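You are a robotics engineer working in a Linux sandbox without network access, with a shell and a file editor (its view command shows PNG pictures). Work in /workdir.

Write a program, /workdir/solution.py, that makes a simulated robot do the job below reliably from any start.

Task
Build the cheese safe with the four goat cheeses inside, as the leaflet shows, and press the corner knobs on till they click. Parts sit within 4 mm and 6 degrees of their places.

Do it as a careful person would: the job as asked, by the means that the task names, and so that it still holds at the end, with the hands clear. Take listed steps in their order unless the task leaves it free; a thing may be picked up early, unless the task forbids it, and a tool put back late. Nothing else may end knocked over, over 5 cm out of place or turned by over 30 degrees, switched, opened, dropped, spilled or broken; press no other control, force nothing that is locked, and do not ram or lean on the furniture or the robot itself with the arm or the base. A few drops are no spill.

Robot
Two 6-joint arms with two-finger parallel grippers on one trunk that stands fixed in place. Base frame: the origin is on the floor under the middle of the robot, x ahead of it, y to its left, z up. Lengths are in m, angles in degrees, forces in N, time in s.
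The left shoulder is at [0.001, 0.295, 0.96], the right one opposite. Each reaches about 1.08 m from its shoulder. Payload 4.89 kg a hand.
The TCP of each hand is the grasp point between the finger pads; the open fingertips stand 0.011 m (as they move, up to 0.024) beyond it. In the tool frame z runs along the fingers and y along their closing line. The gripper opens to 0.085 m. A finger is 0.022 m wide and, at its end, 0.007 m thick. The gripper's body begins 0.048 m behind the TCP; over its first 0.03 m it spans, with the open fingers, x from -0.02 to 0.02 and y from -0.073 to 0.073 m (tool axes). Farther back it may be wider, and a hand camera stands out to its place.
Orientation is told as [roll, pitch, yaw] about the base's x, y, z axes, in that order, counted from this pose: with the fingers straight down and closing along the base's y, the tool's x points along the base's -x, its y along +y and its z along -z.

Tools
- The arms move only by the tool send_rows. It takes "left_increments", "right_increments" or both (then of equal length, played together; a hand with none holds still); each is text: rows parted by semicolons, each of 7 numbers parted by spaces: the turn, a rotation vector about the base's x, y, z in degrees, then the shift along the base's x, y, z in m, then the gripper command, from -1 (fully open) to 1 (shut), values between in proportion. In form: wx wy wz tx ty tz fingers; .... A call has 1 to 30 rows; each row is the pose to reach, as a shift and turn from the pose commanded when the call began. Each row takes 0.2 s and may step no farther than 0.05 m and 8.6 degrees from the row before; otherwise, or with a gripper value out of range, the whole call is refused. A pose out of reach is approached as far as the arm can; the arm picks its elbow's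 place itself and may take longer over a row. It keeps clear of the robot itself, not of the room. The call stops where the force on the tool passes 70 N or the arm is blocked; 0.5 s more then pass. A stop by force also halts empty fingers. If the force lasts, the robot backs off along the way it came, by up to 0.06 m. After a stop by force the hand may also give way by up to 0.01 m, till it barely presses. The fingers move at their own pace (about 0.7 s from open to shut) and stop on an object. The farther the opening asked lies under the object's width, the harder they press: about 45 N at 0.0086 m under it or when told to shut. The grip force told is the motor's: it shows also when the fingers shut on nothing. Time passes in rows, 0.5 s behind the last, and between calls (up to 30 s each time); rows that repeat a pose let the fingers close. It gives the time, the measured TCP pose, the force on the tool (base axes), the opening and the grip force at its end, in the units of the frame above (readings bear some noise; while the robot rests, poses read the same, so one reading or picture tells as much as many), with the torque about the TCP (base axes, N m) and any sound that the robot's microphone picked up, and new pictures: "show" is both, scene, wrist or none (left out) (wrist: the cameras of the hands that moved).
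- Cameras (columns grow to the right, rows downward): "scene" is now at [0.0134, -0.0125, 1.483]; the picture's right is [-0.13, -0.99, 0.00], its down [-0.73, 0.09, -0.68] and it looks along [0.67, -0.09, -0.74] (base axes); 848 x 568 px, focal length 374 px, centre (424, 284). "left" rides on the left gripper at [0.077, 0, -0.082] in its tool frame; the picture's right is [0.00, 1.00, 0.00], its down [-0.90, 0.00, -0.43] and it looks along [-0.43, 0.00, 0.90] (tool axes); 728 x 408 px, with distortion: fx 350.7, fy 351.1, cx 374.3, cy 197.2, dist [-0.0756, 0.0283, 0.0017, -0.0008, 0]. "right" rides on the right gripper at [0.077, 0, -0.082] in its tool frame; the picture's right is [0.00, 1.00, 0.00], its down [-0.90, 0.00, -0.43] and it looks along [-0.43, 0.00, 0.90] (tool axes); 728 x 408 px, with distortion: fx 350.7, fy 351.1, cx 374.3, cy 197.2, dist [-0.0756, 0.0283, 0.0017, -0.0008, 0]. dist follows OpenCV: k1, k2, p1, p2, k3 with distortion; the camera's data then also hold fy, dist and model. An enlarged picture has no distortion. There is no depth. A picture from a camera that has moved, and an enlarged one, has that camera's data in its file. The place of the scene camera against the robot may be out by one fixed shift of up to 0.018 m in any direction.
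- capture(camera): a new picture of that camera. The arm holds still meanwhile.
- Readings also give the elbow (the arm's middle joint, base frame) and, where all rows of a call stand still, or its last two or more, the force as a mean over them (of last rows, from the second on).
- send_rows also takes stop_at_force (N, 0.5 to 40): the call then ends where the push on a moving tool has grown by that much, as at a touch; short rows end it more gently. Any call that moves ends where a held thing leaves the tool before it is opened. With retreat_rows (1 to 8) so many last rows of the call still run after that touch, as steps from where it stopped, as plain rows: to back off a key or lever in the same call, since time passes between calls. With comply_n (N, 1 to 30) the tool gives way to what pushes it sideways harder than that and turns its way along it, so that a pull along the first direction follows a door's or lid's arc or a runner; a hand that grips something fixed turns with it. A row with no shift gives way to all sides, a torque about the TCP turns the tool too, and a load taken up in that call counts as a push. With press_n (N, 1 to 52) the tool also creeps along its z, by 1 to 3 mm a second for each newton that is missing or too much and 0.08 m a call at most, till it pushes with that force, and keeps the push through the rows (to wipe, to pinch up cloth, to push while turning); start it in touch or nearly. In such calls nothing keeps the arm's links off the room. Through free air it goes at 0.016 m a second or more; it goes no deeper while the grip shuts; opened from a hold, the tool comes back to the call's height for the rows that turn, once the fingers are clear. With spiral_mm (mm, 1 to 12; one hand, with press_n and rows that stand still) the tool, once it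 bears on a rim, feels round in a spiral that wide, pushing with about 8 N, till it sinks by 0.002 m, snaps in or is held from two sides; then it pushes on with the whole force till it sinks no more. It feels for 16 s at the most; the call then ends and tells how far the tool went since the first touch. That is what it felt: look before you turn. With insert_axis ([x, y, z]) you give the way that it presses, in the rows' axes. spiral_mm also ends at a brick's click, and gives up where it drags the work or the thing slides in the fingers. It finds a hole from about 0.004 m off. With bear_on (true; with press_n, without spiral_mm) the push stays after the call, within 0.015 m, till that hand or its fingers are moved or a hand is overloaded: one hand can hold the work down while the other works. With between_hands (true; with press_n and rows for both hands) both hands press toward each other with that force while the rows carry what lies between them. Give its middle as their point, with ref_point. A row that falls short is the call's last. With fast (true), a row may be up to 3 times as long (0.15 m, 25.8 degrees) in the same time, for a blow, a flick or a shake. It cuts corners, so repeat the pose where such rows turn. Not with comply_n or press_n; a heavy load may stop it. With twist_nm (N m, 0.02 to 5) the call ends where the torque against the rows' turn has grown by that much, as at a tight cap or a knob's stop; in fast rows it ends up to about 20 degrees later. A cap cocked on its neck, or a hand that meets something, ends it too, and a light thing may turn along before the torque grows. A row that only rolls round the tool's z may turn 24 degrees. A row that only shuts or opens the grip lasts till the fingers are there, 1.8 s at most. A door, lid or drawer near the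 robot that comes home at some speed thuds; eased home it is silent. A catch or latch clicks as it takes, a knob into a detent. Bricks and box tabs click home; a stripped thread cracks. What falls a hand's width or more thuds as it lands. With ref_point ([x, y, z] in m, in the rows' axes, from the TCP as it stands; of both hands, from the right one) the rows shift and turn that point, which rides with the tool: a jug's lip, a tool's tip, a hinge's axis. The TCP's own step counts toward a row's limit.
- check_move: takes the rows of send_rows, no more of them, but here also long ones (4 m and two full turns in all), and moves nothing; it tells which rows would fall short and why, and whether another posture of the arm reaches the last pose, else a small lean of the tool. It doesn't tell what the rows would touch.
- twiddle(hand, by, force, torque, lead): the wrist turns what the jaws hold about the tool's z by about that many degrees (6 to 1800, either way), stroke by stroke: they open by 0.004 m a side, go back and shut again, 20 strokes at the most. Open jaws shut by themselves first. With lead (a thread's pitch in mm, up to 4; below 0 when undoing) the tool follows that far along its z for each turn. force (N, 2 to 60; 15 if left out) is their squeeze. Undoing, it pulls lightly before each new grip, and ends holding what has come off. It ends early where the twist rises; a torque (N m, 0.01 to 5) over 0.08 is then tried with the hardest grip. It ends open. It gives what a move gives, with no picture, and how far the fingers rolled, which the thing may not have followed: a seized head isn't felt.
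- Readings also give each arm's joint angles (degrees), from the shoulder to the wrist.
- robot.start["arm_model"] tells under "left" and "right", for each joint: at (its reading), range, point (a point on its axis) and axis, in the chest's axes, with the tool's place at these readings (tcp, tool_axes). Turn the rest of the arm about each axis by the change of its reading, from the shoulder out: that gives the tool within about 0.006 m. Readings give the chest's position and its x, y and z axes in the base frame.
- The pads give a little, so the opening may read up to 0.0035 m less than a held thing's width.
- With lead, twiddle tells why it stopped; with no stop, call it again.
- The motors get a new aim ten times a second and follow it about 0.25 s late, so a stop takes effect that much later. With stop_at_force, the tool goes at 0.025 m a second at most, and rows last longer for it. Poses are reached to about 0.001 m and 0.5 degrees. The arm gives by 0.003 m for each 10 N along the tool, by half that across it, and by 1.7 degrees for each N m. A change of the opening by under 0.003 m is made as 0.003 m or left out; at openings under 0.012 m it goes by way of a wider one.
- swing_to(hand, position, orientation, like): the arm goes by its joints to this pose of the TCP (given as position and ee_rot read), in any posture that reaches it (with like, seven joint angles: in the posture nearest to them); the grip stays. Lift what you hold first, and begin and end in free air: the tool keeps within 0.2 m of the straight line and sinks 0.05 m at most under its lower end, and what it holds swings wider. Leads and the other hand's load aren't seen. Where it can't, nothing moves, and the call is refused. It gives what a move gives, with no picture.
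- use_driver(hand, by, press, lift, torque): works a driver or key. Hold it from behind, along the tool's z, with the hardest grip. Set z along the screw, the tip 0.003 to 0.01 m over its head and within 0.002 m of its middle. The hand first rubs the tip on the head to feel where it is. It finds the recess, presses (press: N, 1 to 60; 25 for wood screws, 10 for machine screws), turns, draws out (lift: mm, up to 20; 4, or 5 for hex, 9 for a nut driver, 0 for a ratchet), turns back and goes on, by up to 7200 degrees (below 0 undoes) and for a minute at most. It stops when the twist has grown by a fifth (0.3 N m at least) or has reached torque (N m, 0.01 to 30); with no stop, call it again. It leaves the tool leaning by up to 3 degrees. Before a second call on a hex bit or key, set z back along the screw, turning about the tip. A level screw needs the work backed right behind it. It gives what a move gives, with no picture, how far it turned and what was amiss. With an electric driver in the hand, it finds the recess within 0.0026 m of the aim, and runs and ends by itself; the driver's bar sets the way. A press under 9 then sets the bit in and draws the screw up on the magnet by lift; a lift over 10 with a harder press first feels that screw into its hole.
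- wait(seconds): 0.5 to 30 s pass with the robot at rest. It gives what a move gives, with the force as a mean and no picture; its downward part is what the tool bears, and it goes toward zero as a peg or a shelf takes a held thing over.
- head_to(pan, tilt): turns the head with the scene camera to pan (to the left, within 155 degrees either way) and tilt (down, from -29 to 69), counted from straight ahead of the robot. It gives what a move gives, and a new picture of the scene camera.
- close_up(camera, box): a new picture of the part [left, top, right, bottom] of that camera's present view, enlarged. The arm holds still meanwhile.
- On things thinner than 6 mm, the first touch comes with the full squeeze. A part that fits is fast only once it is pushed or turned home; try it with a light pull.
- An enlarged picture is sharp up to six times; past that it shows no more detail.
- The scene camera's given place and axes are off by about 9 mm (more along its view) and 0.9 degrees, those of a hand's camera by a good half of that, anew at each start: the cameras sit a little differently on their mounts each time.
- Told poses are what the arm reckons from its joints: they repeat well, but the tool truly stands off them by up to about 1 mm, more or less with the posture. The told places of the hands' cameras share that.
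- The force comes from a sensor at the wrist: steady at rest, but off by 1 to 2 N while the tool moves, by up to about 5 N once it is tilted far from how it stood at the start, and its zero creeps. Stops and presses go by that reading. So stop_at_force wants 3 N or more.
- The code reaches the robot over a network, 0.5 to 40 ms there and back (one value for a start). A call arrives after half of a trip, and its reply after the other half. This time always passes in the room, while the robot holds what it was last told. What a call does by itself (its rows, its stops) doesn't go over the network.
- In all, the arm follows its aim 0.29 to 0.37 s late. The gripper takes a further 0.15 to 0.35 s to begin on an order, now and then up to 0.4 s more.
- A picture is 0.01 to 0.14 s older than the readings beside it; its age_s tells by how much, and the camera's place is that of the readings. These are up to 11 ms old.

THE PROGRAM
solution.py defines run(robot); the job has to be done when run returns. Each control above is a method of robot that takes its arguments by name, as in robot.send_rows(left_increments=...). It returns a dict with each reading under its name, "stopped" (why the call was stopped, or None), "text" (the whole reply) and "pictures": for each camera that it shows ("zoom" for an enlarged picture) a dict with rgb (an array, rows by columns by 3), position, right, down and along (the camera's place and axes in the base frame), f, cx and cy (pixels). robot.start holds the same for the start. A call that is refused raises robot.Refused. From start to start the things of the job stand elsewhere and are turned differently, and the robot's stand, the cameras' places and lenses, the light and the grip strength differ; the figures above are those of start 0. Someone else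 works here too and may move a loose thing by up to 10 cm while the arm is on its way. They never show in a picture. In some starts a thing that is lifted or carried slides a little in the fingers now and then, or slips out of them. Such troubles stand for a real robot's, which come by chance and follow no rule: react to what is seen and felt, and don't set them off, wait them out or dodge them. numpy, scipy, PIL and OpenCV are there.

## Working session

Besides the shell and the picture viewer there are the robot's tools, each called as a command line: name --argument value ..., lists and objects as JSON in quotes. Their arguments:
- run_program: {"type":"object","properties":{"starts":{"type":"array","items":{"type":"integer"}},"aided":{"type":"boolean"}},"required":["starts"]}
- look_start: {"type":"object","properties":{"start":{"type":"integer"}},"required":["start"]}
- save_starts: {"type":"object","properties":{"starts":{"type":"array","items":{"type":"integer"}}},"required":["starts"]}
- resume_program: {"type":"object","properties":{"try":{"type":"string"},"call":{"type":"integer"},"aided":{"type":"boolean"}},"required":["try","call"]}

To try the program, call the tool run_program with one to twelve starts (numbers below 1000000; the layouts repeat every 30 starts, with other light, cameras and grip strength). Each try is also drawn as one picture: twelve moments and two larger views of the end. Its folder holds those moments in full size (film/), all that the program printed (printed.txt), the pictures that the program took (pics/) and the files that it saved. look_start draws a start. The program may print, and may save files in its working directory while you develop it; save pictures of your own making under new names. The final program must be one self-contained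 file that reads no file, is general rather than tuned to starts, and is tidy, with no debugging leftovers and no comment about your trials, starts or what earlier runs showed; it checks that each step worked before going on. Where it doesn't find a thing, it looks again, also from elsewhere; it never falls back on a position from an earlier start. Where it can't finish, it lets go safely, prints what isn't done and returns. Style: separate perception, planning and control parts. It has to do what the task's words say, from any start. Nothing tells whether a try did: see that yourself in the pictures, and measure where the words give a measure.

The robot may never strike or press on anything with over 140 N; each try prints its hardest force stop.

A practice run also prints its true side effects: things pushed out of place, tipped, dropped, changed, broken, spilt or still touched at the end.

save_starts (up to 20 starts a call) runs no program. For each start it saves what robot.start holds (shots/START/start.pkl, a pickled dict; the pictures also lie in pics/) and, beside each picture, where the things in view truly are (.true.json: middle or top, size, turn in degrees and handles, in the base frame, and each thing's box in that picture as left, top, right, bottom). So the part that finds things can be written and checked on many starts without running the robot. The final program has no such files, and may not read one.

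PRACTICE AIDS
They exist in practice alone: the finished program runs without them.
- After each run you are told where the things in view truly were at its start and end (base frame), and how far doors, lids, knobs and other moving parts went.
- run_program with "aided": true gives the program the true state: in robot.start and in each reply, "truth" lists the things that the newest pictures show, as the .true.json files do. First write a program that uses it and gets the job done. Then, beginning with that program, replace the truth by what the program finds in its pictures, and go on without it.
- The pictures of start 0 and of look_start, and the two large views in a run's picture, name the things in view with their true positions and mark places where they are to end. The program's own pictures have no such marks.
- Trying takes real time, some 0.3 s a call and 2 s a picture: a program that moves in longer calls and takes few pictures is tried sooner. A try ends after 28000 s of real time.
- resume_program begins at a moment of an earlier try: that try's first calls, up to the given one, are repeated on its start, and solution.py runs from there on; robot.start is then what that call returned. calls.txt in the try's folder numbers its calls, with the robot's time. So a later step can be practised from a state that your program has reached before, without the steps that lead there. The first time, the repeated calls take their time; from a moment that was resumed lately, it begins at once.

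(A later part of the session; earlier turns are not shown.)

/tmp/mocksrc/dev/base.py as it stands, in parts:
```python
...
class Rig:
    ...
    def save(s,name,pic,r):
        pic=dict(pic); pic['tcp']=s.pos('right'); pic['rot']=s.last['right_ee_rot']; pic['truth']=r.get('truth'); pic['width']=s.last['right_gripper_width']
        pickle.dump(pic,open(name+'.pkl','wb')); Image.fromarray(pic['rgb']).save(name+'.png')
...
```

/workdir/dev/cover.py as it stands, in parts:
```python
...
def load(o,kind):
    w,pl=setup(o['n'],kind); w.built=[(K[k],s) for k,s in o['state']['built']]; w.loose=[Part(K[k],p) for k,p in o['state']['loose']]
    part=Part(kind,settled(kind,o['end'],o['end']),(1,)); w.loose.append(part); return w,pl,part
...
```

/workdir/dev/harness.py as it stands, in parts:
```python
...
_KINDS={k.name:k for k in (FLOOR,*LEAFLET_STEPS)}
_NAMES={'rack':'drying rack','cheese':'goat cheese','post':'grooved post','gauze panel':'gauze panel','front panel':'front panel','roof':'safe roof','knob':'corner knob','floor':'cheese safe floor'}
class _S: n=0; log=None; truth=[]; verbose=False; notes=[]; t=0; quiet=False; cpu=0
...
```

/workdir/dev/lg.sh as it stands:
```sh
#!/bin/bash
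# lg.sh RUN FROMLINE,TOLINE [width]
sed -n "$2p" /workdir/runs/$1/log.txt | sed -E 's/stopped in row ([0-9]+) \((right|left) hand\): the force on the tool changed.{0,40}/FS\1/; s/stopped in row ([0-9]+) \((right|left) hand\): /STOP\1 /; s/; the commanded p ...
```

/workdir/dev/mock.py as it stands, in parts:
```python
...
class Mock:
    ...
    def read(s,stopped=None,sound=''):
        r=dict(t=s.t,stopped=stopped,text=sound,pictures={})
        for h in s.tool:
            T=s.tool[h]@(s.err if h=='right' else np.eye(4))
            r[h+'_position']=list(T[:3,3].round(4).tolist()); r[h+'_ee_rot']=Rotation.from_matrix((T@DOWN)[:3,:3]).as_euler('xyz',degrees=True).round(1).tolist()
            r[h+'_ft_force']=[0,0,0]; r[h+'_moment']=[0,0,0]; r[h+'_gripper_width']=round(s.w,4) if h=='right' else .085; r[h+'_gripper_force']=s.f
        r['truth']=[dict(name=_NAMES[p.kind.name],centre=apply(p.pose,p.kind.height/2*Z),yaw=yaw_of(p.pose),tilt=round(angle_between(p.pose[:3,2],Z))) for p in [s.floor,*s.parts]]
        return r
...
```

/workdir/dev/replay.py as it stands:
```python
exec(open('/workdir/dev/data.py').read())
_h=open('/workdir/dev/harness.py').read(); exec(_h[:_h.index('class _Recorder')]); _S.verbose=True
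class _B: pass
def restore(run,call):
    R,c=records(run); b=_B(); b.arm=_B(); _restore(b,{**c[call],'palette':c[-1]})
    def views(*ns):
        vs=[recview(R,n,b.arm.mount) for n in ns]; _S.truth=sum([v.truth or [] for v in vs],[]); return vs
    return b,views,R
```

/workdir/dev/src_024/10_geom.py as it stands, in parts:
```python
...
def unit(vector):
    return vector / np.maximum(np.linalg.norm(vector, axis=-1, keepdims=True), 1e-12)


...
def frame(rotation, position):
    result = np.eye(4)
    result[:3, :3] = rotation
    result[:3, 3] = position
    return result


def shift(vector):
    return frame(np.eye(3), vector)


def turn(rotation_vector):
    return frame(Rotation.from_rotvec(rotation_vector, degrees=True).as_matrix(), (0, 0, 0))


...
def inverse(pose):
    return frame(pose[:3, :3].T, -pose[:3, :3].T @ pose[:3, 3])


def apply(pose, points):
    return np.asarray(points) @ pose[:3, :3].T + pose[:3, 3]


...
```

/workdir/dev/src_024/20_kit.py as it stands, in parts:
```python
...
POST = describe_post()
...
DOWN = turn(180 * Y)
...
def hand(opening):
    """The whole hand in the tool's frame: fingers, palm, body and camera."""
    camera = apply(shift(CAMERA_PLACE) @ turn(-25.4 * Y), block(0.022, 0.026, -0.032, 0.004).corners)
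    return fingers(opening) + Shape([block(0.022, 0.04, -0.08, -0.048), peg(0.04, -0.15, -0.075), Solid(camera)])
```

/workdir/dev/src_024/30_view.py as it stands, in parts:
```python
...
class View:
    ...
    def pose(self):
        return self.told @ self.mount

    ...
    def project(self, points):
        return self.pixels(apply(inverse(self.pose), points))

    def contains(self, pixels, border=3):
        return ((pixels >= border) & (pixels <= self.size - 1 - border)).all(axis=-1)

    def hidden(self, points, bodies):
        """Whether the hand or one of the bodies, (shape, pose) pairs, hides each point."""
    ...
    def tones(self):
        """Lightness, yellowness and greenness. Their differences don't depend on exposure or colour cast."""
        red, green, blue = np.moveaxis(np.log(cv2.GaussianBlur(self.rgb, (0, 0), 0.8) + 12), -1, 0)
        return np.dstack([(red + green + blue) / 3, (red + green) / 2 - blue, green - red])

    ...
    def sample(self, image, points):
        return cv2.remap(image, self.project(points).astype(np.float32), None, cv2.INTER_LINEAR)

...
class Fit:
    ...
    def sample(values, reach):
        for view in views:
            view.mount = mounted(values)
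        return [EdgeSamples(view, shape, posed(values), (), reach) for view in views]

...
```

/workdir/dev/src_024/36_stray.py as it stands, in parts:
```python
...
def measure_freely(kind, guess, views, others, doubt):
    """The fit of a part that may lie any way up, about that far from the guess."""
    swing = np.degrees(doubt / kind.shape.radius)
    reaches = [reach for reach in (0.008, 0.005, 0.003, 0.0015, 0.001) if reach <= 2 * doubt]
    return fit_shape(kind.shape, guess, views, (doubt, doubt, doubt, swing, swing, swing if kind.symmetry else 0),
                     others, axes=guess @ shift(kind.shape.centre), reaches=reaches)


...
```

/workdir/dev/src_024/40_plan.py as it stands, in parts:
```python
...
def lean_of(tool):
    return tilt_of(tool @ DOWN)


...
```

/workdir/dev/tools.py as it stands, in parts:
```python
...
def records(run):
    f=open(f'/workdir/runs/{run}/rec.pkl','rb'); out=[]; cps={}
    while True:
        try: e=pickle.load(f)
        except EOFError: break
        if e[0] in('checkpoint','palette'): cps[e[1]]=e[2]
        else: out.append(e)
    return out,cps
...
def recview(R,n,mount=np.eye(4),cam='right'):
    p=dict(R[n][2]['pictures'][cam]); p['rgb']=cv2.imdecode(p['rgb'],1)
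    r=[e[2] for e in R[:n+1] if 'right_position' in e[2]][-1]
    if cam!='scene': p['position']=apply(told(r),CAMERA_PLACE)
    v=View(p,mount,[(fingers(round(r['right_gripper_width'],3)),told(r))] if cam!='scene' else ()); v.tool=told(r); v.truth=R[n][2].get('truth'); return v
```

```bash
cd /workdir && export OMP_NUM_THREADS=1 OPENBLAS_NUM_THREADS=1; cat > /tmp/f1.py <<'EOF'
exec(open('/workdir/dev/replay.py').read())
from PIL import Image
R,c=records('024_start360'); M=c[186]['mount']; ims=[]
for n in (133,135,137,231,233,235,241,243):
    v=recview(R,n,M); T=[t for t in v.truth if t['name']=='grooved post']
    t=max(T,key=lambda t:t['centre'][2]) if n!=243 else min(T,key=lambda t:np.linalg.norm(np.subtract(t['centre'],(.8286,-.373,.83))))
    P=shift(t['centre'])@turn(t['yaw']*Z)@shift(-.0785*Z); px=v.project(apply(P,POST.shape.corners)); m=(px.min(0)+px.max(0))/2; h=max(np.ptp(px,axis=0).max()/2+8,50)
    im=Image.fromarray(v.rgb.astype(np.uint8)).crop((int(m[0]-h),int(m[1]-h),int(m[0]+h),int(m[1]+h))).resize((380,380),Image.BICUBIC); ims.append(np.array(im)); print(n,t['yaw'],apply(inverse(P),v.pose[:3,3]).round(3))
Image.fromarray(np.vstack([np.hstack(ims[:4]),np.hstack(ims[4:])])).save('/tmp/f1.png')
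EOF
python /tmp/f1.py
```

```text
133 -135.0 [ 0.023 -0.139  0.341]
135 -135.0 [0.132 0.048 0.342]
137 -135.0 [ 0.083 -0.002  0.302]
231 135.0 [0.139 0.022 0.341]
233 135.0 [-0.048  0.131  0.341]
235 135.0 [0.002 0.084 0.301]
241 136.0 [0.003 0.083 0.219]Traceback (most recent call last):
  File "/tmp/f1.py", line 5, in <module>
    v=recview(R,n,M); T=[t for t in v.truth if t['name']=='grooved post']
  File "<string>", line 2850, in recview
KeyError: 'right'
```

View /tmp/f1.png

```text
The path /tmp/f1.png does not exist. Please provide a valid path.
```

```bash
cd /workdir && export OMP_NUM_THREADS=1 OPENBLAS_NUM_THREADS=1; sed -i 's/243/244/g' /tmp/f1.py; python /tmp/f1.py | tail -1; cat dev/lib.py | cut -c1-220 | tail -32
```

```text
244 136.0 [0.003 0.083 0.301]
import glob as _g
exec(''.join(open(f).read() for f in sorted(_g.glob('/workdir/src/*.py'))+['/workdir/dev/tools.py']))
import json
NAMES={'rack':'drying rack','cheese':'goat cheese','post':'grooved post','gauze panel':'gauze panel','front panel':'front panel','roof':'safe roof','knob':'corner knob','floor':'cheese safe floor'}
def tpose(t): return shift([*t['centre'][:2],0.742])@turn(t['yaw']*Z)
LAYOUT={RACK:[(-.3,.105,0)],CHEESE:[(u,-.105,0) for u in(.15,.23,.31,.39)],POST:[(u,v,0) for u in(.145,.2) for v in(-.035,.025)],PANEL:[(u,-.061,90) for u in(-.418,-.362,-.306)],FRONT:[(-.25,-.061,90)],ROOF:[(.34,.05,0)]
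def true_world(F):
    w=World(Area(F,(-.55,.55),(-.146,.184)))
    for k,L in LAYOUT.items():
        for u,v,a in L:
            p=F@shift([u,v,0])@turn(a*Z); w.loose.append(Part(k,p))
            if k.stand: w.stands.append(Part(k,p))
    return w
```

View /tmp/f1.png

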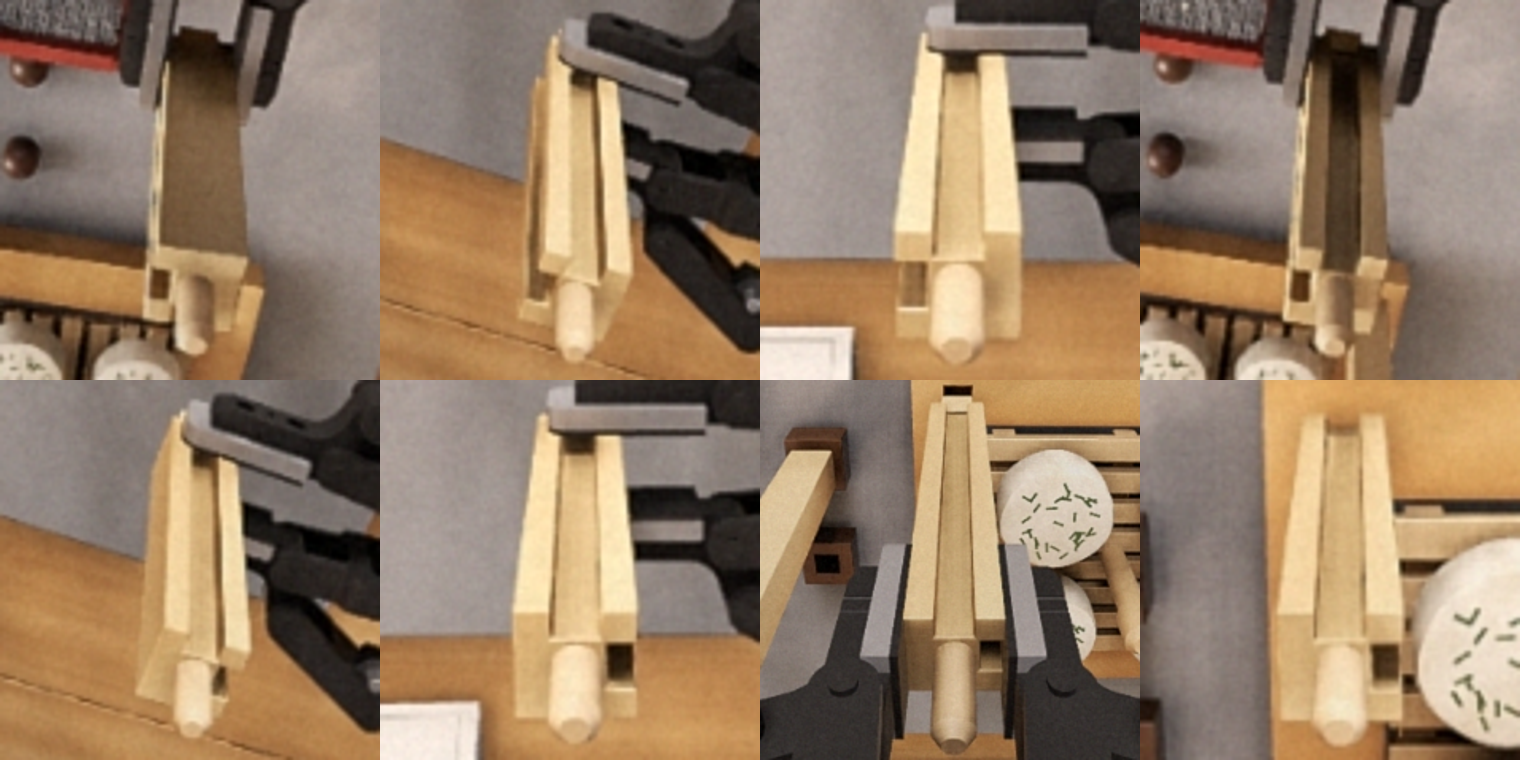

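```bash
cd /workdir && export OMP_NUM_THREADS=1 OPENBLAS_NUM_THREADS=1; tail -12 dev/tools.py | cut -c1-250; ls -d runs/0{18,20,22,24}_*; cat > dev/facing.py <<'EOF'
exec(open('/workdir/dev/replay.py').read())
_S.quiet=True
def stripes(pose,view,others):
    out=[]
    for a in (0,90,180,270):
        face=pose@turn(a*Z); mid=apply(face,(0.01,0,0.08)); sight=view.pose[:3,3]-mid
        loc=face[:3,:3].T@sight; frontal=loc[0]/np.hypot(*loc[:2])
        if frontal<0.3: out.append((0,0,0)); continue
        zs=np.linspace(0.025,0.13,22); ys=np.array((-0.007,-0.002,0,0.002,0.007))
        P=apply(face,np.array([[(0.01,y,z) for y in ys] for z in zs]))
        ok=(view.contains(view.project(P.reshape(-1,3)))&~view.hidden(P.reshape(-1,3),others)).reshape(len(zs),-1).all(1)
        if ok.sum()<5: out.append((0,0,0)); continue
        L=view.sample(view.tones[...,0],P)[ok]; px=view.project(P[ok][:,[0,-1]]); ax=unit(px[-1].mean(0)-px[0].mean(0)); d=px[:,1]-px[:,0]; wid=np.abs(d[:,0]*ax[1]-d[:,1]*ax[0]).mean()
        prof=np.median(L-L.mean(1,keepdims=True),axis=0)
        out.append((wid,min(prof[0],prof[4])-prof[1:4].min(),(prof[0]+prof[4])/2-prof[1:4].mean()))
    return out
rows=[]
for run in sys.argv[1:]:
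    R,c=records(run); M=[v for k,v in c.items() if k>0][0]['mount']; k=0
    for n,e in enumerate(R):
        if e[0]!='capture' or e[1]['camera']!='right' or n<18: continue
        tr=e[2].get('truth') or []; posts=[t for t in tr if t['name']=='grooved post' and t['tilt']<=1]
        if not posts: continue
        k+=1; high=any(t['centre'][2]>.84 for t in posts)
        if not high and k%4: continue
        v=recview(R,n,M); K={b:_KINDS[a] for a,b in _NAMES.items()}
        B=[(K[t['name']],shift(t['centre'])@turn(t['yaw']*Z)@shift(-K[t['name']].height/2*Z),t) for t in tr if t['name'] in K and t['tilt']<10]
        rd=[x[2] for x in R[:n] if 'left_position' in x[2]][-1]; left=frame(Rotation.from_euler('xyz',rd['left_ee_rot'],degrees=True).as_matrix(),rd['left_position'])@DOWN
        for kk,P,t in B:
            if kk is not POST or t['tilt']>1: continue
            others=[(a.body,b) for a,b,tt in B if tt is not t]+[(hand(.02),left)]
            f=measure_freely(POST,P,[v],others,.002)
            if f.length<250 or f.quality<.6: continue
            ev=[measure_freely(POST,f.pose@turn(a*Z),[v],others,.001) for a in(0,90,180,270)]
            rows.append((run,n,t['centre'][2],[x.evidence for x in ev],[x.quality for x in ev],stripes(f.pose,v,others)))
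pickle.dump(rows,open('/tmp/facing.pkl','wb')); print(len(rows))
EOF
timeout 560 python dev/facing.py 024_start361 024_start363 022_start356 022_start358 022_start357 020_start352
```

```text
    while True:
        try: e=pickle.load(f)
        except EOFError: break
        if e[0] in('checkpoint','palette'): cps[e[1]]=e[2]
        else: out.append(e)
    return out,cps
def told(r,h='right'): return frame(Rotation.from_euler('xyz',r[h+'_ee_rot'],degrees=True).as_matrix(),r[h+'_position'])@DOWN
def recview(R,n,mount=np.eye(4),cam='right'):
    p=dict(R[n][2]['pictures'][cam]); p['rgb']=cv2.imdecode(p['rgb'],1)
    r=[e[2] for e in R[:n+1] if 'right_position' in e[2]][-1]
    if cam!='scene': p['position']=apply(told(r),CAMERA_PLACE)
    v=View(p,mount,[(fingers(round(r['right_gripper_width'],3)),told(r))] if cam!='scene' else ()); v.tool=told(r); v.truth=R[n][2].get('truth'); return v
runs/018_start346
runs/018_start347
runs/020_start348
runs/020_start349
runs/020_start350
runs/020_start351
runs/022_start356
runs/022_start357
runs/022_start358
runs/022_start359
runs/024_start360
runs/024_start361
runs/024_start362
runs/024_start363Traceback (most recent call last):
  File "/workdir/dev/facing.py", line 19, in <module>
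    R,c=records(run); M=[v for k,v in c.items() if k>0][0]['mount']; k=0
        ~~~~~~~^^^^^
  File "<string>", line 2841, in records
FileNotFoundError: [Errno 2] No such file or directory: '/workdir/runs/020_start352/rec.pkl'
```

```bash
cd /workdir && export OMP_NUM_THREADS=1 OPENBLAS_NUM_THREADS=1; time timeout 570 python dev/facing.py 024_start360 024_start361 024_start362 024_start363 022_start356 022_start358 022_start357 022_start359 020_start348 020_start349 020_start350 018_start346 018_start347; cat > /tmp/f2.py <<'EOF'
import pickle,numpy as np
np.set_printoptions(precision=3,suppress=True,linewidth=200)
rows=pickle.load(open('/tmp/facing.pkl','rb'))
ev=np.array([r[3] for r in rows]); q=np.array([r[4] for r in rows]); S=np.array([r[5] for r in rows]); z=np.array([r[2] for r in rows])
print('per view wrong: evidence',(ev.argmax(1)!=0).mean(),'quality',(q.argmax(1)!=0).mean())
m=ev[:,0]-ev[:,1:].max(1); print('margin pct',np.percentile(m,(0,1,5,10,25,50)))
for lo,hi in((0,8),(8,12),(12,18),(18,25),(25,200)):
  for k in(1,2):
    g=S[:,:2][(S[:,:2,0]>lo)&(S[:,:2,0]<=hi)][:,k]; p=S[:,2:][(S[:,2:,0]>lo)&(S[:,2:,0]<=hi)][:,k]
    if len(g) and len(p): print(lo,hi,k,'grooved',len(g),np.percentile(g,(0,1,5,25,50)),'plain',len(p),np.percentile(p,(0,5,50,95,99,100)))
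EOF
python /tmp/f2.py
```

```text
913
per view wrong: evidence 0.11391018619934283 quality 0.15443592552026286
margin pct [-131.1    -62.814  -22.05    -2.374   15.45    40.8  ]
0 8 1 grooved 78 [-0.614 -0.397 -0.115  0.515  0.689] plain 71 [-0.095 -0.077 -0.034  0.019  0.035  0.054]
0 8 2 grooved 78 [-0.588 -0.252 -0.024  0.48   0.617] plain 71 [-0.068 -0.045 -0.003  0.039  0.05   0.052]
8 12 1 grooved 117 [-0.475 -0.342  0.008  0.672  0.862] plain 150 [-0.098 -0.052 -0.031  0.016  0.079  0.107]
8 12 2 grooved 117 [-0.502 -0.291  0.     0.572  0.737] plain 150 [-0.033 -0.023 -0.008  0.08   0.116  0.146]
12 18 1 grooved 165 [-0.376  0.204  0.279  0.538  0.701] plain 241 [-0.191 -0.054 -0.022  0.052  0.171  0.303]
12 18 2 grooved 165 [-0.341  0.212  0.259  0.459  0.623] plain 241 [-0.053 -0.02  -0.011  0.125  0.202  0.321]
18 25 1 grooved 68 [0.202 0.212 0.251 0.475 0.782] plain 115 [-0.083 -0.06  -0.021  0.153  0.267  0.479]
18 25 2 grooved 68 [0.176 0.192 0.219 0.413 0.631] plain 115 [-0.061 -0.02  -0.01   0.178  0.275  0.438]
25 200 1 grooved 27 [0.097 0.12  0.194 0.274 0.381] plain 77 [-0.099 -0.075 -0.037  0.081  0.525  0.535]
25 200 2 grooved 27 [0.095 0.117 0.183 0.269 0.318] plain 77 [-0.04  -0.027 -0.013  0.087  0.424  0.468]
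real	0m50.733s
user	0m49.818s
sys	0m0.860s
```

```bash
cd /workdir && cat >> /tmp/f2.py <<'EOF'
print()
for r in rows:
    s=np.array(r[5])
    if ((s[2:,0]>10)&(s[2:,1]>.13)).any() or ((s[:2,0]>10)&(s[:2,1]<.1)).any(): print(r[0],r[1],r[2],s[:,0].round(),s[:,1].round(2),np.round(r[4],2))
EOF
python /tmp/f2.py | tail -n +13
```

```text
024_start361 124 0.82 [ 0.  0. 14.  7.] [ 0.    0.    0.18 -0.04] [0.73 0.42 0.3  0.45]
024_start362 66 0.82 [ 0.  0.  8. 20.] [0.   0.   0.   0.16] [0.63 0.39 0.36 0.49]
024_start362 81 0.82 [ 0.  0. 18. 31.] [ 0.    0.   -0.04  0.53] [0.86 0.54 0.5  0.71]
024_start362 106 0.82 [ 0.  0.  0. 22.] [0.   0.   0.   0.22] [0.87 0.76 0.62 0.69]
024_start363 39 0.82 [ 0.  0. 16. 29.] [ 0.    0.   -0.05  0.52] [0.91 0.58 0.45 0.64]
022_start356 56 0.82 [ 0.  0. 25. 18.] [ 0.    0.   -0.05  0.3 ] [0.85 0.53 0.56 0.77]
022_start356 319 0.831 [ 0. 10.  0.  0.] [ 0.   -0.28  0.    0.  ] [0.76 0.75 0.79 0.79]
022_start356 350 0.831 [15.  0.  0.  0.] [-0.38  0.    0.    0.  ] [0.6  0.61 0.58 0.6 ]
022_start358 42 0.82 [ 0.  0. 18. 31.] [ 0.    0.   -0.05  0.46] [0.79 0.51 0.48 0.67]
022_start358 67 0.82 [ 0.  0.  0. 23.] [0.   0.   0.   0.27] [0.94 0.86 0.67 0.69]
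022_start357 93 0.862 [ 0. 31.  0.  0.] [0.  0.1 0.  0. ] [0.86 0.83 0.71 0.78]
022_start359 75 0.82 [ 0.  0.  0. 17.] [0.   0.   0.   0.15] [0.77 0.73 0.57 0.59]
020_start348 42 0.82 [ 0.  0. 17. 31.] [ 0.    0.   -0.04  0.43] [0.85 0.53 0.41 0.57]
020_start349 113 0.82 [ 0.  0. 17. 17.] [ 0.    0.   -0.05  0.3 ] [0.88 0.54 0.57 0.8 ]
020_start349 252 0.831 [12.  9.  0.  0.] [-0.48  1.14  0.    0.  ] [0.93 0.92 0.88 0.9 ]
020_start349 330 0.831 [11.  0.  0.  0.] [-0.08  0.    0.    0.  ] [0.82 0.86 0.83 0.81]
020_start350 106 0.82 [ 0.  0.  0. 22.] [0.   0.   0.   0.48] [0.85 0.81 0.62 0.65]
018_start346 122 0.82 [ 0.  0. 17. 18.] [ 0.    0.   -0.04  0.15] [0.91 0.57 0.44 0.63]
018_start346 142 0.82 [ 0.  0.  0. 19.] [0.  0.  0.  0.2] [0.84 0.82 0.62 0.7 ]
018_start346 274 0.82 [ 0.  0.  0. 23.] [0.  0.  0.  0.2] [0.78 0.66 0.48 0.64]
```

```bash
cd /workdir && cat > /tmp/f3.py <<'EOF'
import pickle,numpy as np
np.set_printoptions(precision=3,suppress=True,linewidth=200)
rows=pickle.load(open('/tmp/facing.pkl','rb'))
ev=np.array([r[3] for r in rows]); q=np.array([r[4] for r in rows]); S=np.array([r[5] for r in rows])
vote=np.clip((S[...,0]-6)/10,0,1)*np.clip((S[...,1]-.11)/.1,-1,1)
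sc=np.stack([np.roll(vote,-k,axis=1)@[1,1,-1,-1] for k in range(4)],1)/2
two=(S[...,0]>8).sum(1)==2
for w in(0,.03,.05,.1,.2,.4):
    t=q+w*sc; m=t[:,0]-t[:,1:].max(1); print(w,'two faces',two.sum(),(m[two]<0).sum(),np.percentile(m[two],(0,1,5,25)),'others',(m[~two]<0).mean().round(3),np.percentile(m[~two],(0,1,5,25)))
for w in(0,30,60,100):
    t=ev+w*sc; m=t[:,0]-t[:,1:].max(1); print(w,'two faces',two.sum(),(m[two]<0).sum(),np.percentile(m[two],(0,1,5,25)),'others',(m[~two]<0).mean().round(3),np.percentile(m[~two],(0,1,5,25)))
# one face seen: are the two facings that it excludes rejected?
for w in(0,.1,.2):
    t=q+w*sc; bad=0;n=0
    for ti,s in zip(t,S):
        f=np.flatnonzero(s[:,0]>10)
        if len(f)==1:
            f=f[0]; ex=[k for k in range(4) if (((f-k)%4)<2)!=(f<2)]; n+=1; bad+=ti[ex].max()>ti[0]
    print(w,n,bad)
EOF
python /tmp/f3.py
```

```text
0 two faces 166 13 [-0.079 -0.075 -0.005  0.032] others 0.171 [-0.236 -0.128 -0.039  0.011]
0.03 two faces 166 7 [-0.071 -0.057  0.003  0.052] others 0.157 [-0.236 -0.128 -0.039  0.016]
0.05 two faces 166 6 [-0.066 -0.045  0.012  0.065] others 0.15 [-0.236 -0.128 -0.039  0.017]
0.1 two faces 166 5 [-0.053 -0.044  0.015  0.087] others 0.145 [-0.236 -0.128 -0.04   0.019]
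0.2 two faces 166 7 [-0.125 -0.105  0.046  0.151] others 0.145 [-0.236 -0.138 -0.043  0.02 ]
0.4 two faces 166 7 [-0.325 -0.299  0.043  0.227] others 0.145 [-0.349 -0.195 -0.044  0.021]
0 two faces 166 2 [-28.903   0.127  35.175  67.822] others 0.137 [-131.1    -64.062  -31.65     9.825]
30 two faces 166 2 [-58.903 -12.42   40.643  83.84 ] others 0.137 [-131.1    -64.062  -31.65     9.796]
60 two faces 166 4 [-88.903 -42.42   50.752  95.45 ] others 0.141 [-131.1    -64.062  -32.175    9.796]
100 two faces 166 4 [-128.903  -82.42    51.631  112.541] others 0.149 [-131.1    -65.091  -32.61     9.383]
0 646 30
0.1 646 5
0.2 646 8
```

```bash
cd /workdir && grep -h "  pressed \(gauze\|front\|post\|roof\)" runs/*/log.txt | grep -v 024_start360 | sort | uniq -c | sort -k3 | head -40; grep -c "  pressed" runs/*/log.txt | grep -v ":0"; echo; grep -h "  gap gauze\|  gap front" runs/0{1[0-9],2*}_*/log.txt | awk '{v=$NF; b=(v<0.0025)?"ok":(v<0.02)?"<20":(v<0.1)?"<100":(v<0.113)?"<113":"rim"; c[b]++} END{for(k in c) print k,c[k]}'; echo; grep -H "^ held .* q 0\.[0-5]" runs/0{1[0-9],2*}_*/log.txt | grep -v 024_start360 | cut -c1-170
```

```text
      1   pressed front panel 0.0017
      1   pressed front panel 0.003
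      1   pressed gauze panel -0.0029
      1   pressed gauze panel 0.0018
      1   pressed gauze panel 0.0032
      1   pressed gauze panel 0.0033
      1   pressed gauze panel 0.0038
      1   pressed gauze panel 0.0039
      1   pressed gauze panel 0.004
      1   pressed gauze panel 0.0041
      1   pressed gauze panel 0.0049
      1   pressed gauze panel 0.0073
      1   pressed gauze panel 0.0079
      1   pressed gauze panel 0.0089
      1   pressed gauze panel 0.0093
      1   pressed gauze panel 0.0104
      1   pressed gauze panel 0.0403
      1   pressed gauze panel 0.0486
      1   pressed gauze panel 0.053
      2   pressed gauze panel 0.0774
      1   pressed gauze panel 0.0798
      1   pressed gauze panel 0.0988
      1   pressed gauze panel 0.0992
      1   pressed gauze panel 0.1033
      1   pressed post 0.0008 0
      1   pressed roof -0.0032
      1   pressed roof 0.0009 0
      1   pressed roof 0.0039
runs/009_start304/log.txt:1
runs/009_start305/log.txt:4
runs/009_start306/log.txt:5
runs/012_start323/log.txt:4
runs/012_start325/log.txt:1
runs/012_start326/log.txt:4
runs/012_start330/log.txt:4
runs/012_start332/log.txt:3
runs/013_start335/log.txt:4
runs/013_start336/log.txt:4
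runs/013_start337/log.txt:4
runs/013_start338/log.txt:4
runs/013_start339/log.txt:5
runs/013_start340/log.txt:4
runs/013_start344/log.txt:4
runs/013_start345/log.txt:4
runs/018_start347/log.txt:2
runs/020_start349/log.txt:4
runs/022_start356/log.txt:4
runs/022_start358/log.txt:4
runs/024_start360/log.txt:15

rim 7
<100 4
<20 18
ok 114
<113 7

runs/012_start325/log.txt: held cheese q 0.55/429 vs grip (-0.0 0.1 -0.1 mm; 0.0 0.0 -0.0) err(-0.1 0.1 1.8; yaw 15.0 tilt 18)
runs/012_start325/log.txt: held cheese q 0.56/432 vs grip (0.0 0.1 0.5 mm; 0.0 0.0 -0.0) err(-0.7 0.1 1.4; yaw 14.9 tilt 17)
runs/012_start325/log.txt: held cheese q 0.59/432 vs grip (0.0 0.1 0.5 mm; 0.0 0.0 0.0) err(0.4 -0.4 3.0; yaw 11.9 tilt 17)
runs/012_start325/log.txt: held cheese q 0.51/426 vs grip (-0.2 0.6 -0.2 mm; -0.0 -0.0 -0.0) err(-0.3 0.7 1.3; yaw 11.4 tilt 15)
runs/012_start332/log.txt: held knob q 0.54/123 vs grip (-1.2 -4.4 -4.9 mm; -0.0 0.0 -0.0) err(-3.8 -14.1 -14.6; yaw -1.5 tilt 42)
runs/012_start332/log.txt: held knob q 0.44/117 vs grip (0.0 0.1 -0.1 mm; -0.0 0.0 0.0) err(-3.2 -9.7 -9.4; yaw -1.4 tilt 44)
runs/012_start332/log.txt: held knob q 0.54/105 vs grip (-0.0 -0.0 -0.0 mm; 0.0 -0.0 -0.0) err(8.7 15.1 -15.8; yaw 28.7 tilt 83)
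runs/012_start332/log.txt: held knob q 0.49/105 vs grip (0.1 -0.0 0.0 mm; 0.0 -0.0 -0.0) err(8.5 15.1 -16.0; yaw 28.3 tilt 83)
runs/012_start332/log.txt: held knob q 0.56/108 vs grip (0.3 0.6 0.1 mm; 2.6 -1.5 -0.0) err(7.8 14.4 -16.3; yaw 28.8 tilt 82)
runs/012_start332/log.txt: held knob q 0.53/108 vs grip (3.6 6.0 -5.3 mm; -0.0 0.0 -0.0) err(6.7 12.1 -15.5; yaw 37.3 tilt 122)
runs/013_start335/log.txt: held knob q 0.59/132 vs grip (0.3 -0.0 0.1 mm; 0.0 -0.0 0.0) err(150.0 0.7 22.8; yaw -0.3 tilt 0)
runs/013_start335/log.txt: held knob q 0.59/132 vs grip (0.4 -0.0 0.2 mm; 0.0 -0.0 -0.0) err(151.1 0.3 20.5; yaw -0.3 tilt 0)
runs/013_start335/log.txt: held knob q 0.59/132 vs grip (0.4 -0.0 0.2 mm; 0.0 -0.0 -0.0) err(152.6 0.6 20.4; yaw -0.3 tilt 0)
runs/013_start335/log.txt: held knob q 0.55/114 vs grip (0.3 -0.1 0.0 mm; -0.0 -0.0 0.0) err(151.6 0.8 20.3; yaw -0.9 tilt 0)
runs/013_start338/log.txt: held post q 0.29/732 vs grip (0.5 -0.3 0.2 mm; -0.0 -0.1 -0.1) err(5.8 2.8 20.9; yaw 0.8 tilt 6)
runs/013_start338/log.txt: held post q 0.38/738 vs grip (3.0 -0.3 -8.2 mm; -0.1 -0.5 -0.2) err(7.2 3.5 6.0; yaw 0.1 tilt 6)
```

```bash
cd /workdir && n=$(grep -n "MISHAP the safe isn't where" runs/024_start363/log.txt | head -1| cut -d: -f1); dev/lg.sh 024_start363 $((n-28)),$((n+25)) | grep -v knock; echo; n=$(grep -n "MISSED cheese" runs/024_start361/log.txt | head -1| cut -d: -f1); dev/lg.sh 024_start361 $((n-6)),$((n+12)); echo;  n=$(grep -n "MISHAP the post has slipped" runs/024_start361/log.txt | sed -n 2p| cut -d: -f1); dev/lg.sh 024_start361 $((n-14)),$((n+2))| grep -v knock
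```

```text
  guesses roof [0.7402 0.7398 0.7361]
 suspect roof q 0.85/3447 uvh [0.3024 0.0152 0.0285] tilt 5 yaw -90 err [0.1 0.1 1.2] true tilt 5
 suspect roof q 0.86/3444 uvh [0.3024 0.0152 0.0285] tilt 5 yaw 90 err [0.1 0.1 1.2] true tilt 5
 suspect roof q 0.85/3438 uvh [0.3024 0.0152 0.0285] tilt 5 yaw 180 err [0.  0.1 1.2] true tilt 5
 fallen roof rough 0.93 q 0.93 [1095. 1163.] moved (0.0 0.3 0.3 mm; -0.0 0.2 -0.0) uvh [0.3022 0.0153 0.0289] tilt 5 yaw 90 err [-0.   0.3  1.5] true tilt 5
 fallen roof rough 0.95 q 1.00 [1500.] moved (0.4 -0.2 -0.1 mm; 0.1 -0.1 0.0) uvh [0.3024 0.0156 0.0287] tilt 5 yaw 90 err [0.4 0.4 1.4] true tilt 5
   #435 880.3 n3 f4 [1.031, -0.4572, 0.7939] [-0.7, 25.1, 145.3] F [0.5, -0.2, -0.2] w 0.0504 0.0  
   #436 882.4 n1  [1.0309, -0.4571, 0.7935] [-0.8, 25.1, 145.3] F [0.7, -0.2, 0.2] w 0.0277 43.3  
   #437 887.7 n20  [0.7193, -0.1996, 0.9639] [0.0, 30.0, 145.6] F [1.2, -0.4, -1.9] w 0.0277 42.3  
 held roof q 0.94/1682 vs grip (0.2 0.1 -0.1 mm; 0.1 -0.1 0.1) err(0.5 0.4 1.1; yaw 89.7 tilt 0)
 safe q 0.45/96 err(-0.4 0.5 0.7; yaw -0.2 tilt 0) part vs seat (-17.6 98.6 32.5 mm; 0.2 -0.1 -0.2)
 MISHAP the safe isn't where it was
   #439 894.3 n20  [1.0511, -0.4908, 0.7956] [0.2, 30.1, 150.1] F [0.8, 0.1, -2.3] w 0.0277 43.2  
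   #440 896.0 n2 f3 [1.0515, -0.4912, 0.7848] [0.2, 30.4, 150.0] F [0.4, -0.2, -0.7] w 0.0277 42.7 FS2
== call 443 t 902 cpu 199 built 13
  facings roof [632] False
 loose roof q 0.99/1438 (-0.1 -0.2 0.2 mm; 0.0 0.0 -0.1) err(0.3 0.5 0.9; yaw 89.9 tilt 0)
   #446 913.1 n3 f4 [1.0505, -0.4918, 0.7849] [-0.1, 29.9, 154.9] F [0.8, 0.2, -0.2] w 0.0504 0.1  
   #447 914.5 n1  [1.0505, -0.4918, 0.7848] [-0.1, 29.9, 154.9] F [1.4, 0.1, 0.0] w 0.0277 42.6  
   #448 920.4 n19  [0.7145, -0.2076, 0.9644] [0.0, 29.9, 150.8] F [1.1, -0.4, -2.3] w 0.0277 43.0  
 held roof q 0.95/1662 vs grip (-0.0 -0.1 0.1 mm; -0.0 0.2 0.1) err(-0.3 0.3 0.6; yaw 89.9 tilt 0)
 safe q 0.54/114 err(0.0 0.7 0.7; yaw -0.2 tilt 0) part vs seat (-26.6 96.8 32.9 mm; -0.0 0.1 0.1)
   #450 921.7 n3  [0.8021, -0.256, 0.9649] [0.0, 29.9, 150.8] F [0.2, 0.4, -2.2] w 0.0277 42.7  
   #451 924.4 n2 f12 [0.8029, -0.2565, 0.9327] [-0.2, 30.4, 150.6] F [0.7, 0.2, 0.3] w 0.0277 42.8 FS2
  gap roof (0, 0) 0.0012

  facings cheese [132] False
 loose cheese q 0.96/321 (-0.8 0.1 0.0 mm; 0.0 0.0 0.0) err(-0.1 0.2 -0.1; yaw 0.1 tilt 0)
   #38 80.2 n3 f4 [0.8984, -0.498, 0.7673] [-0.1, 0.2, 61.1] F [0.2, -0.1, 0.2] w 0.0628 0.1  
 MISSED cheese [ 0.898  -0.4978  0.7671]
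  facings cheese [-180] False
  facings cheese [93] False
  found cheese 0 0.9487 234.0 1
 loose cheese q 0.95/234 (-90.0 -2.2 -0.1 mm; 0.0 0.0 0.0) err(-0.3 -0.1 -0.2; yaw 0.1 tilt 0)

 fallen post rough 0.87 q 0.87 [345. 468.] moved (0.0 1.3 0.3 mm; 0.2 -0.1 -0.2) uvh [-0.2972  0.0204  0.2905] tilt 0 yaw -46 err [ 0.3 -0.   0.4] true tilt 0
 fallen post rough 0.86 q 0.85 [465.] moved (0.0 -0.2 0.3 mm; 0.1 -0.1 0.1) uvh [-0.2975  0.0202  0.2908] tilt 0 yaw -46 err [-0.1  0.1  0.7] true tilt 0
   #113 240.7 n3 f4 [0.6049, -0.0423, 1.0877] [-0.4, 0.2, 89.6] F [-0.5, -0.5, -0.3] w 0.0364 0.1  
   #114 242.1 n1  [0.6041, -0.042, 1.0877] [-0.4, 0.2, 90.2] F [-0.4, -0.2, 0.0] w 0.02 32.8  
   #117 250.4 n10  [0.7542, -0.1283, 0.9591] [0.0, 0.2, 56.9] F [-0.4, -0.3, -0.1] w 0.0 26.4 STOP8 the held thing left the tool ['heard: thud']
 MISHAP the post has slipped out of the fingers
```

```bash
cd /workdir && grep -A1 "  gap gauze\|  gap front\|  gap post\|  gap roof" runs/0{1[0-9],2*}_*/log.txt | grep -v 024_start360 | grep "gap" | awk '$NF>0.0015' | cut -c6-90; echo; for r in runs/0{1[2-9],2*}_*; do grep -A1 "^ held roof" $r/log.txt | grep "safe q" | cut -c1-20 | tr '\n' ' '; echo " ${r#runs/}"; done | grep safe
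```

```text
012_start323/log.txt:  gap gauze panel (0, 0) 0.005
012_start323/log.txt:  gap gauze panel (0, 0) 0.0041
012_start323/log.txt:  gap gauze panel (0, 0) 0.0033
012_start323/log.txt:  gap gauze panel (0, 0) 0.0018
012_start325/log.txt:  gap roof (0, 0) 0.004
012_start328/log.txt:  gap post (0, 0) 0.0178
012_start328/log.txt:  gap post (0, 0) 0.0177
012_start328/log.txt:  gap post (1.5, 0) 0.0176
012_start328/log.txt:  gap post (-1.5, 0) 0.0179
012_start328/log.txt:  gap post (0, 1.5) 0.0177
012_start328/log.txt:  gap post (0, -1.5) 0.0176
012_start328/log.txt:  gap post (0, 0) 0.0179
012_start328/log.txt:  gap post (1.7, 1.7) 0.0177
012_start328/log.txt:  gap post (-1.7, -1.7) 0.0177
012_start328/log.txt:  gap post (1.7, -1.7) 0.0177
012_start328/log.txt:  gap post (-1.7, 1.7) 0.0177
012_start328/log.txt:  gap post (3, 0) 0.0176
012_start328/log.txt:  gap post (-3, 0) 0.0176
012_start328/log.txt:  gap post (0, 3) 0.0179
012_start328/log.txt:  gap post (0, -3) 0.0176
012_start332/log.txt:  gap front panel (0, 0) 0.0032
012_start332/log.txt:  gap front panel (0, 0) 0.0019
013_start335/log.txt:  gap post (0, 0) 0.0193
013_start335/log.txt:  gap gauze panel (0, 0) 0.0041
013_start335/log.txt:  gap gauze panel (0, 0) 0.004
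013_start335/log.txt:  gap gauze panel (0, 0) 0.0038
013_start335/log.txt:  gap gauze panel (0, 0) 0.0034
013_start335/log.txt:  gap gauze panel (0, 0) 0.0029
013_start337/log.txt:  gap post (0, 0) 0.0183
013_start337/log.txt:  gap post (0, 0) 0.0177
013_start337/log.txt:  gap post (1.5, 0) 0.0177
013_start338/log.txt:  gap post (0, 0) 0.0194
013_start338/log.txt:  gap post (0, 0) 0.0169
013_start338/log.txt:  gap post (1.5, 0) 0.0168
013_start338/log.txt:  gap post (-1.5, 0) 0.0171
013_start338/log.txt:  gap post (0, 1.5) 0.0171
013_start338/log.txt:  gap post (0, -1.5) 0.0168
013_start339/log.txt:  gap roof (0, 0) 0.0019
020_start350/log.txt:  gap post (0, 0) 0.0184
020_start350/log.txt:  gap post (0, 0) 0.018
020_start350/log.txt:  gap post (1.5, 0) 0.018
021_start352/log.txt:  gap post (0, 0) 0.0186
021_start352/log.txt:  gap post (0, 0) 0.0184
021_start352/log.txt:  gap post (1.5, 0) 0.0184
021_start352/log.txt:  gap post (-1.5, 0) 0.0183
021_start352/log.txt:  gap post (0, 1.5) 0.0183
021_start352/log.txt:  gap post (0, -1.5) 0.0184
021_start352/log.txt:  gap post (0, 0) 0.0183
021_start352/log.txt:  gap post (1.7, 1.7) 0.0182
021_start352/log.txt:  gap post (-1.7, -1.7) 0.018
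021_start352/log.txt:  gap post (1.7, -1.7) 0.0179
021_start354/log.txt:  gap post (0, 0) 0.0192
021_start354/log.txt:  gap post (0, 0) 0.0189
021_start354/log.txt:  gap post (1.5, 0) 0.019
021_start354/log.txt:  gap post (-1.5, 0) 0.019
021_start354/log.txt:  gap post (0, 1.5) 0.019
021_start354/log.txt:  gap post (0, -1.5) 0.0189
021_start354/log.txt:  gap post (0, 0) 0.019
021_start354/log.txt:  gap post (1.7, 1.7) 0.019
021_start354/log.txt:  gap post (-1.7, -1.7) 0.0189
021_start354/log.txt:  gap post (1.7, -1.7) 0.019
022_start357/log.txt:  gap post (0, 0) 0.0194
022_start359/log.txt:  gap post (0, 0) 0.0181
022_start359/log.txt:  gap post (0, 0) 0.0178
022_start359/log.txt:  gap post (1.5, 0) 0.0179
022_start359/log.txt:  gap post (-1.5, 0) 0.0177
022_start359/log.txt:  gap post (0, 1.5) 0.0179
022_start359/log.txt:  gap post (0, -1.5) 0.0178
022_start359/log.txt:  gap post (0, 0) 0.0175
022_start359/log.txt:  gap post (1.7, 1.7) 0.0175
022_start359/log.txt:  gap post (-1.7, -1.7) 0.0175
022_start359/log.txt:  gap post (1.7, -1.7) 0.0175
022_start359/log.txt:  gap post (0, 0) 0.0156
022_start359/log.txt:  gap post (1.5, 0) 0.0154
022_start359/log.txt:  gap post (-1.5, 0) 0.0154
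022_start359/log.txt:  gap post (0, 1.5) 0.0156
022_start359/log.txt:  gap post (0, -1.5) 0.0155
024_start363/log.txt:  gap post (0, 0) 0.0195
024_start363/log.txt:  gap post (0, 0) 0.0189

 safe q 0.93/527 err  safe q 0.92/449 err  012_start322
 safe q 0.92/381 err  012_start323
 safe q 0.90/407 err  012_start324
 safe q 0.95/650 err  safe q 0.93/486 err  safe q 0.74/510 err  012_start325
 safe q 0.55/215 err  safe q 0.62/205 err  012_start326
 safe q 0.83/362 err  012_start328
 safe q 0.94/353 err  012_start329
 safe q 0.97/419 err  012_start330
 safe q 0.89/370 err  012_start331
 safe q 0.98/451 err  012_start332
 safe q 0.97/432 err  013_start334
 safe q 0.84/455 err  013_start335
 safe q 0.91/360 err  013_start336
 safe q 0.90/427 err  013_start337
 safe q 0.90/407 err  013_start338
 safe q 0.88/459 err  013_start339
 safe q 1.00/429 err  013_start340
 safe q 0.81/329 err  013_start341
 safe q 0.86/420 err  013_start343
 safe q 0.95/417 err  013_start344
 safe q 0.97/385 err  013_start345
 safe q 0.97/350 err  018_start347
 safe q 0.75/70 err(  020_start349
 safe q 0.64/311 err  022_start356
 safe q 0.88/419 err  022_start358
 safe q 0.95/734 err  024_start360
 safe q 0.65/174 err  024_start361
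 safe q 0.45/96 err(  safe q 0.54/114 err  024_start363grep: runs/023_start356/log.txt: No such file or directory
```

```bash
cd /workdir && export OMP_NUM_THREADS=1 OPENBLAS_NUM_THREADS=1; cat > /tmp/f4.py <<'EOF'
exec(open('/workdir/dev/replay.py').read())
from PIL import Image
import subprocess
ims=[]
for run in('024_start363','024_start361','022_start356','022_start358'):
    R,c=records(run); L=open(f'/workdir/runs/{run}/log.txt').read().split('\n'); i=[k for k,l in enumerate(L) if l.startswith(' held roof') and 'safe q' in L[k+1]][0]; n=int(L[i-1].split()[0][1:])
    v=recview(R,n); ims.append(v.rgb.astype(np.uint8)); print(run,n,L[i+1][:30],lean_of(v.tool))
Image.fromarray(np.vstack([np.hstack(ims[:2]),np.hstack(ims[2:])])).save('/tmp/f4.png')
EOF
python /tmp/f4.py
```

```text
024_start363 438  safe q 0.45/96 err(-0.4 0.5 0 29.99999999999998
024_start361 383  safe q 0.65/174 err(0.2 0.6 - 29.800609497054072
022_start356 377  safe q 0.64/311 err(-0.0 -0.4 30.0006045936491
022_start358 451  safe q 0.88/419 err(-1.1 -1.2 39.900939314309625
```

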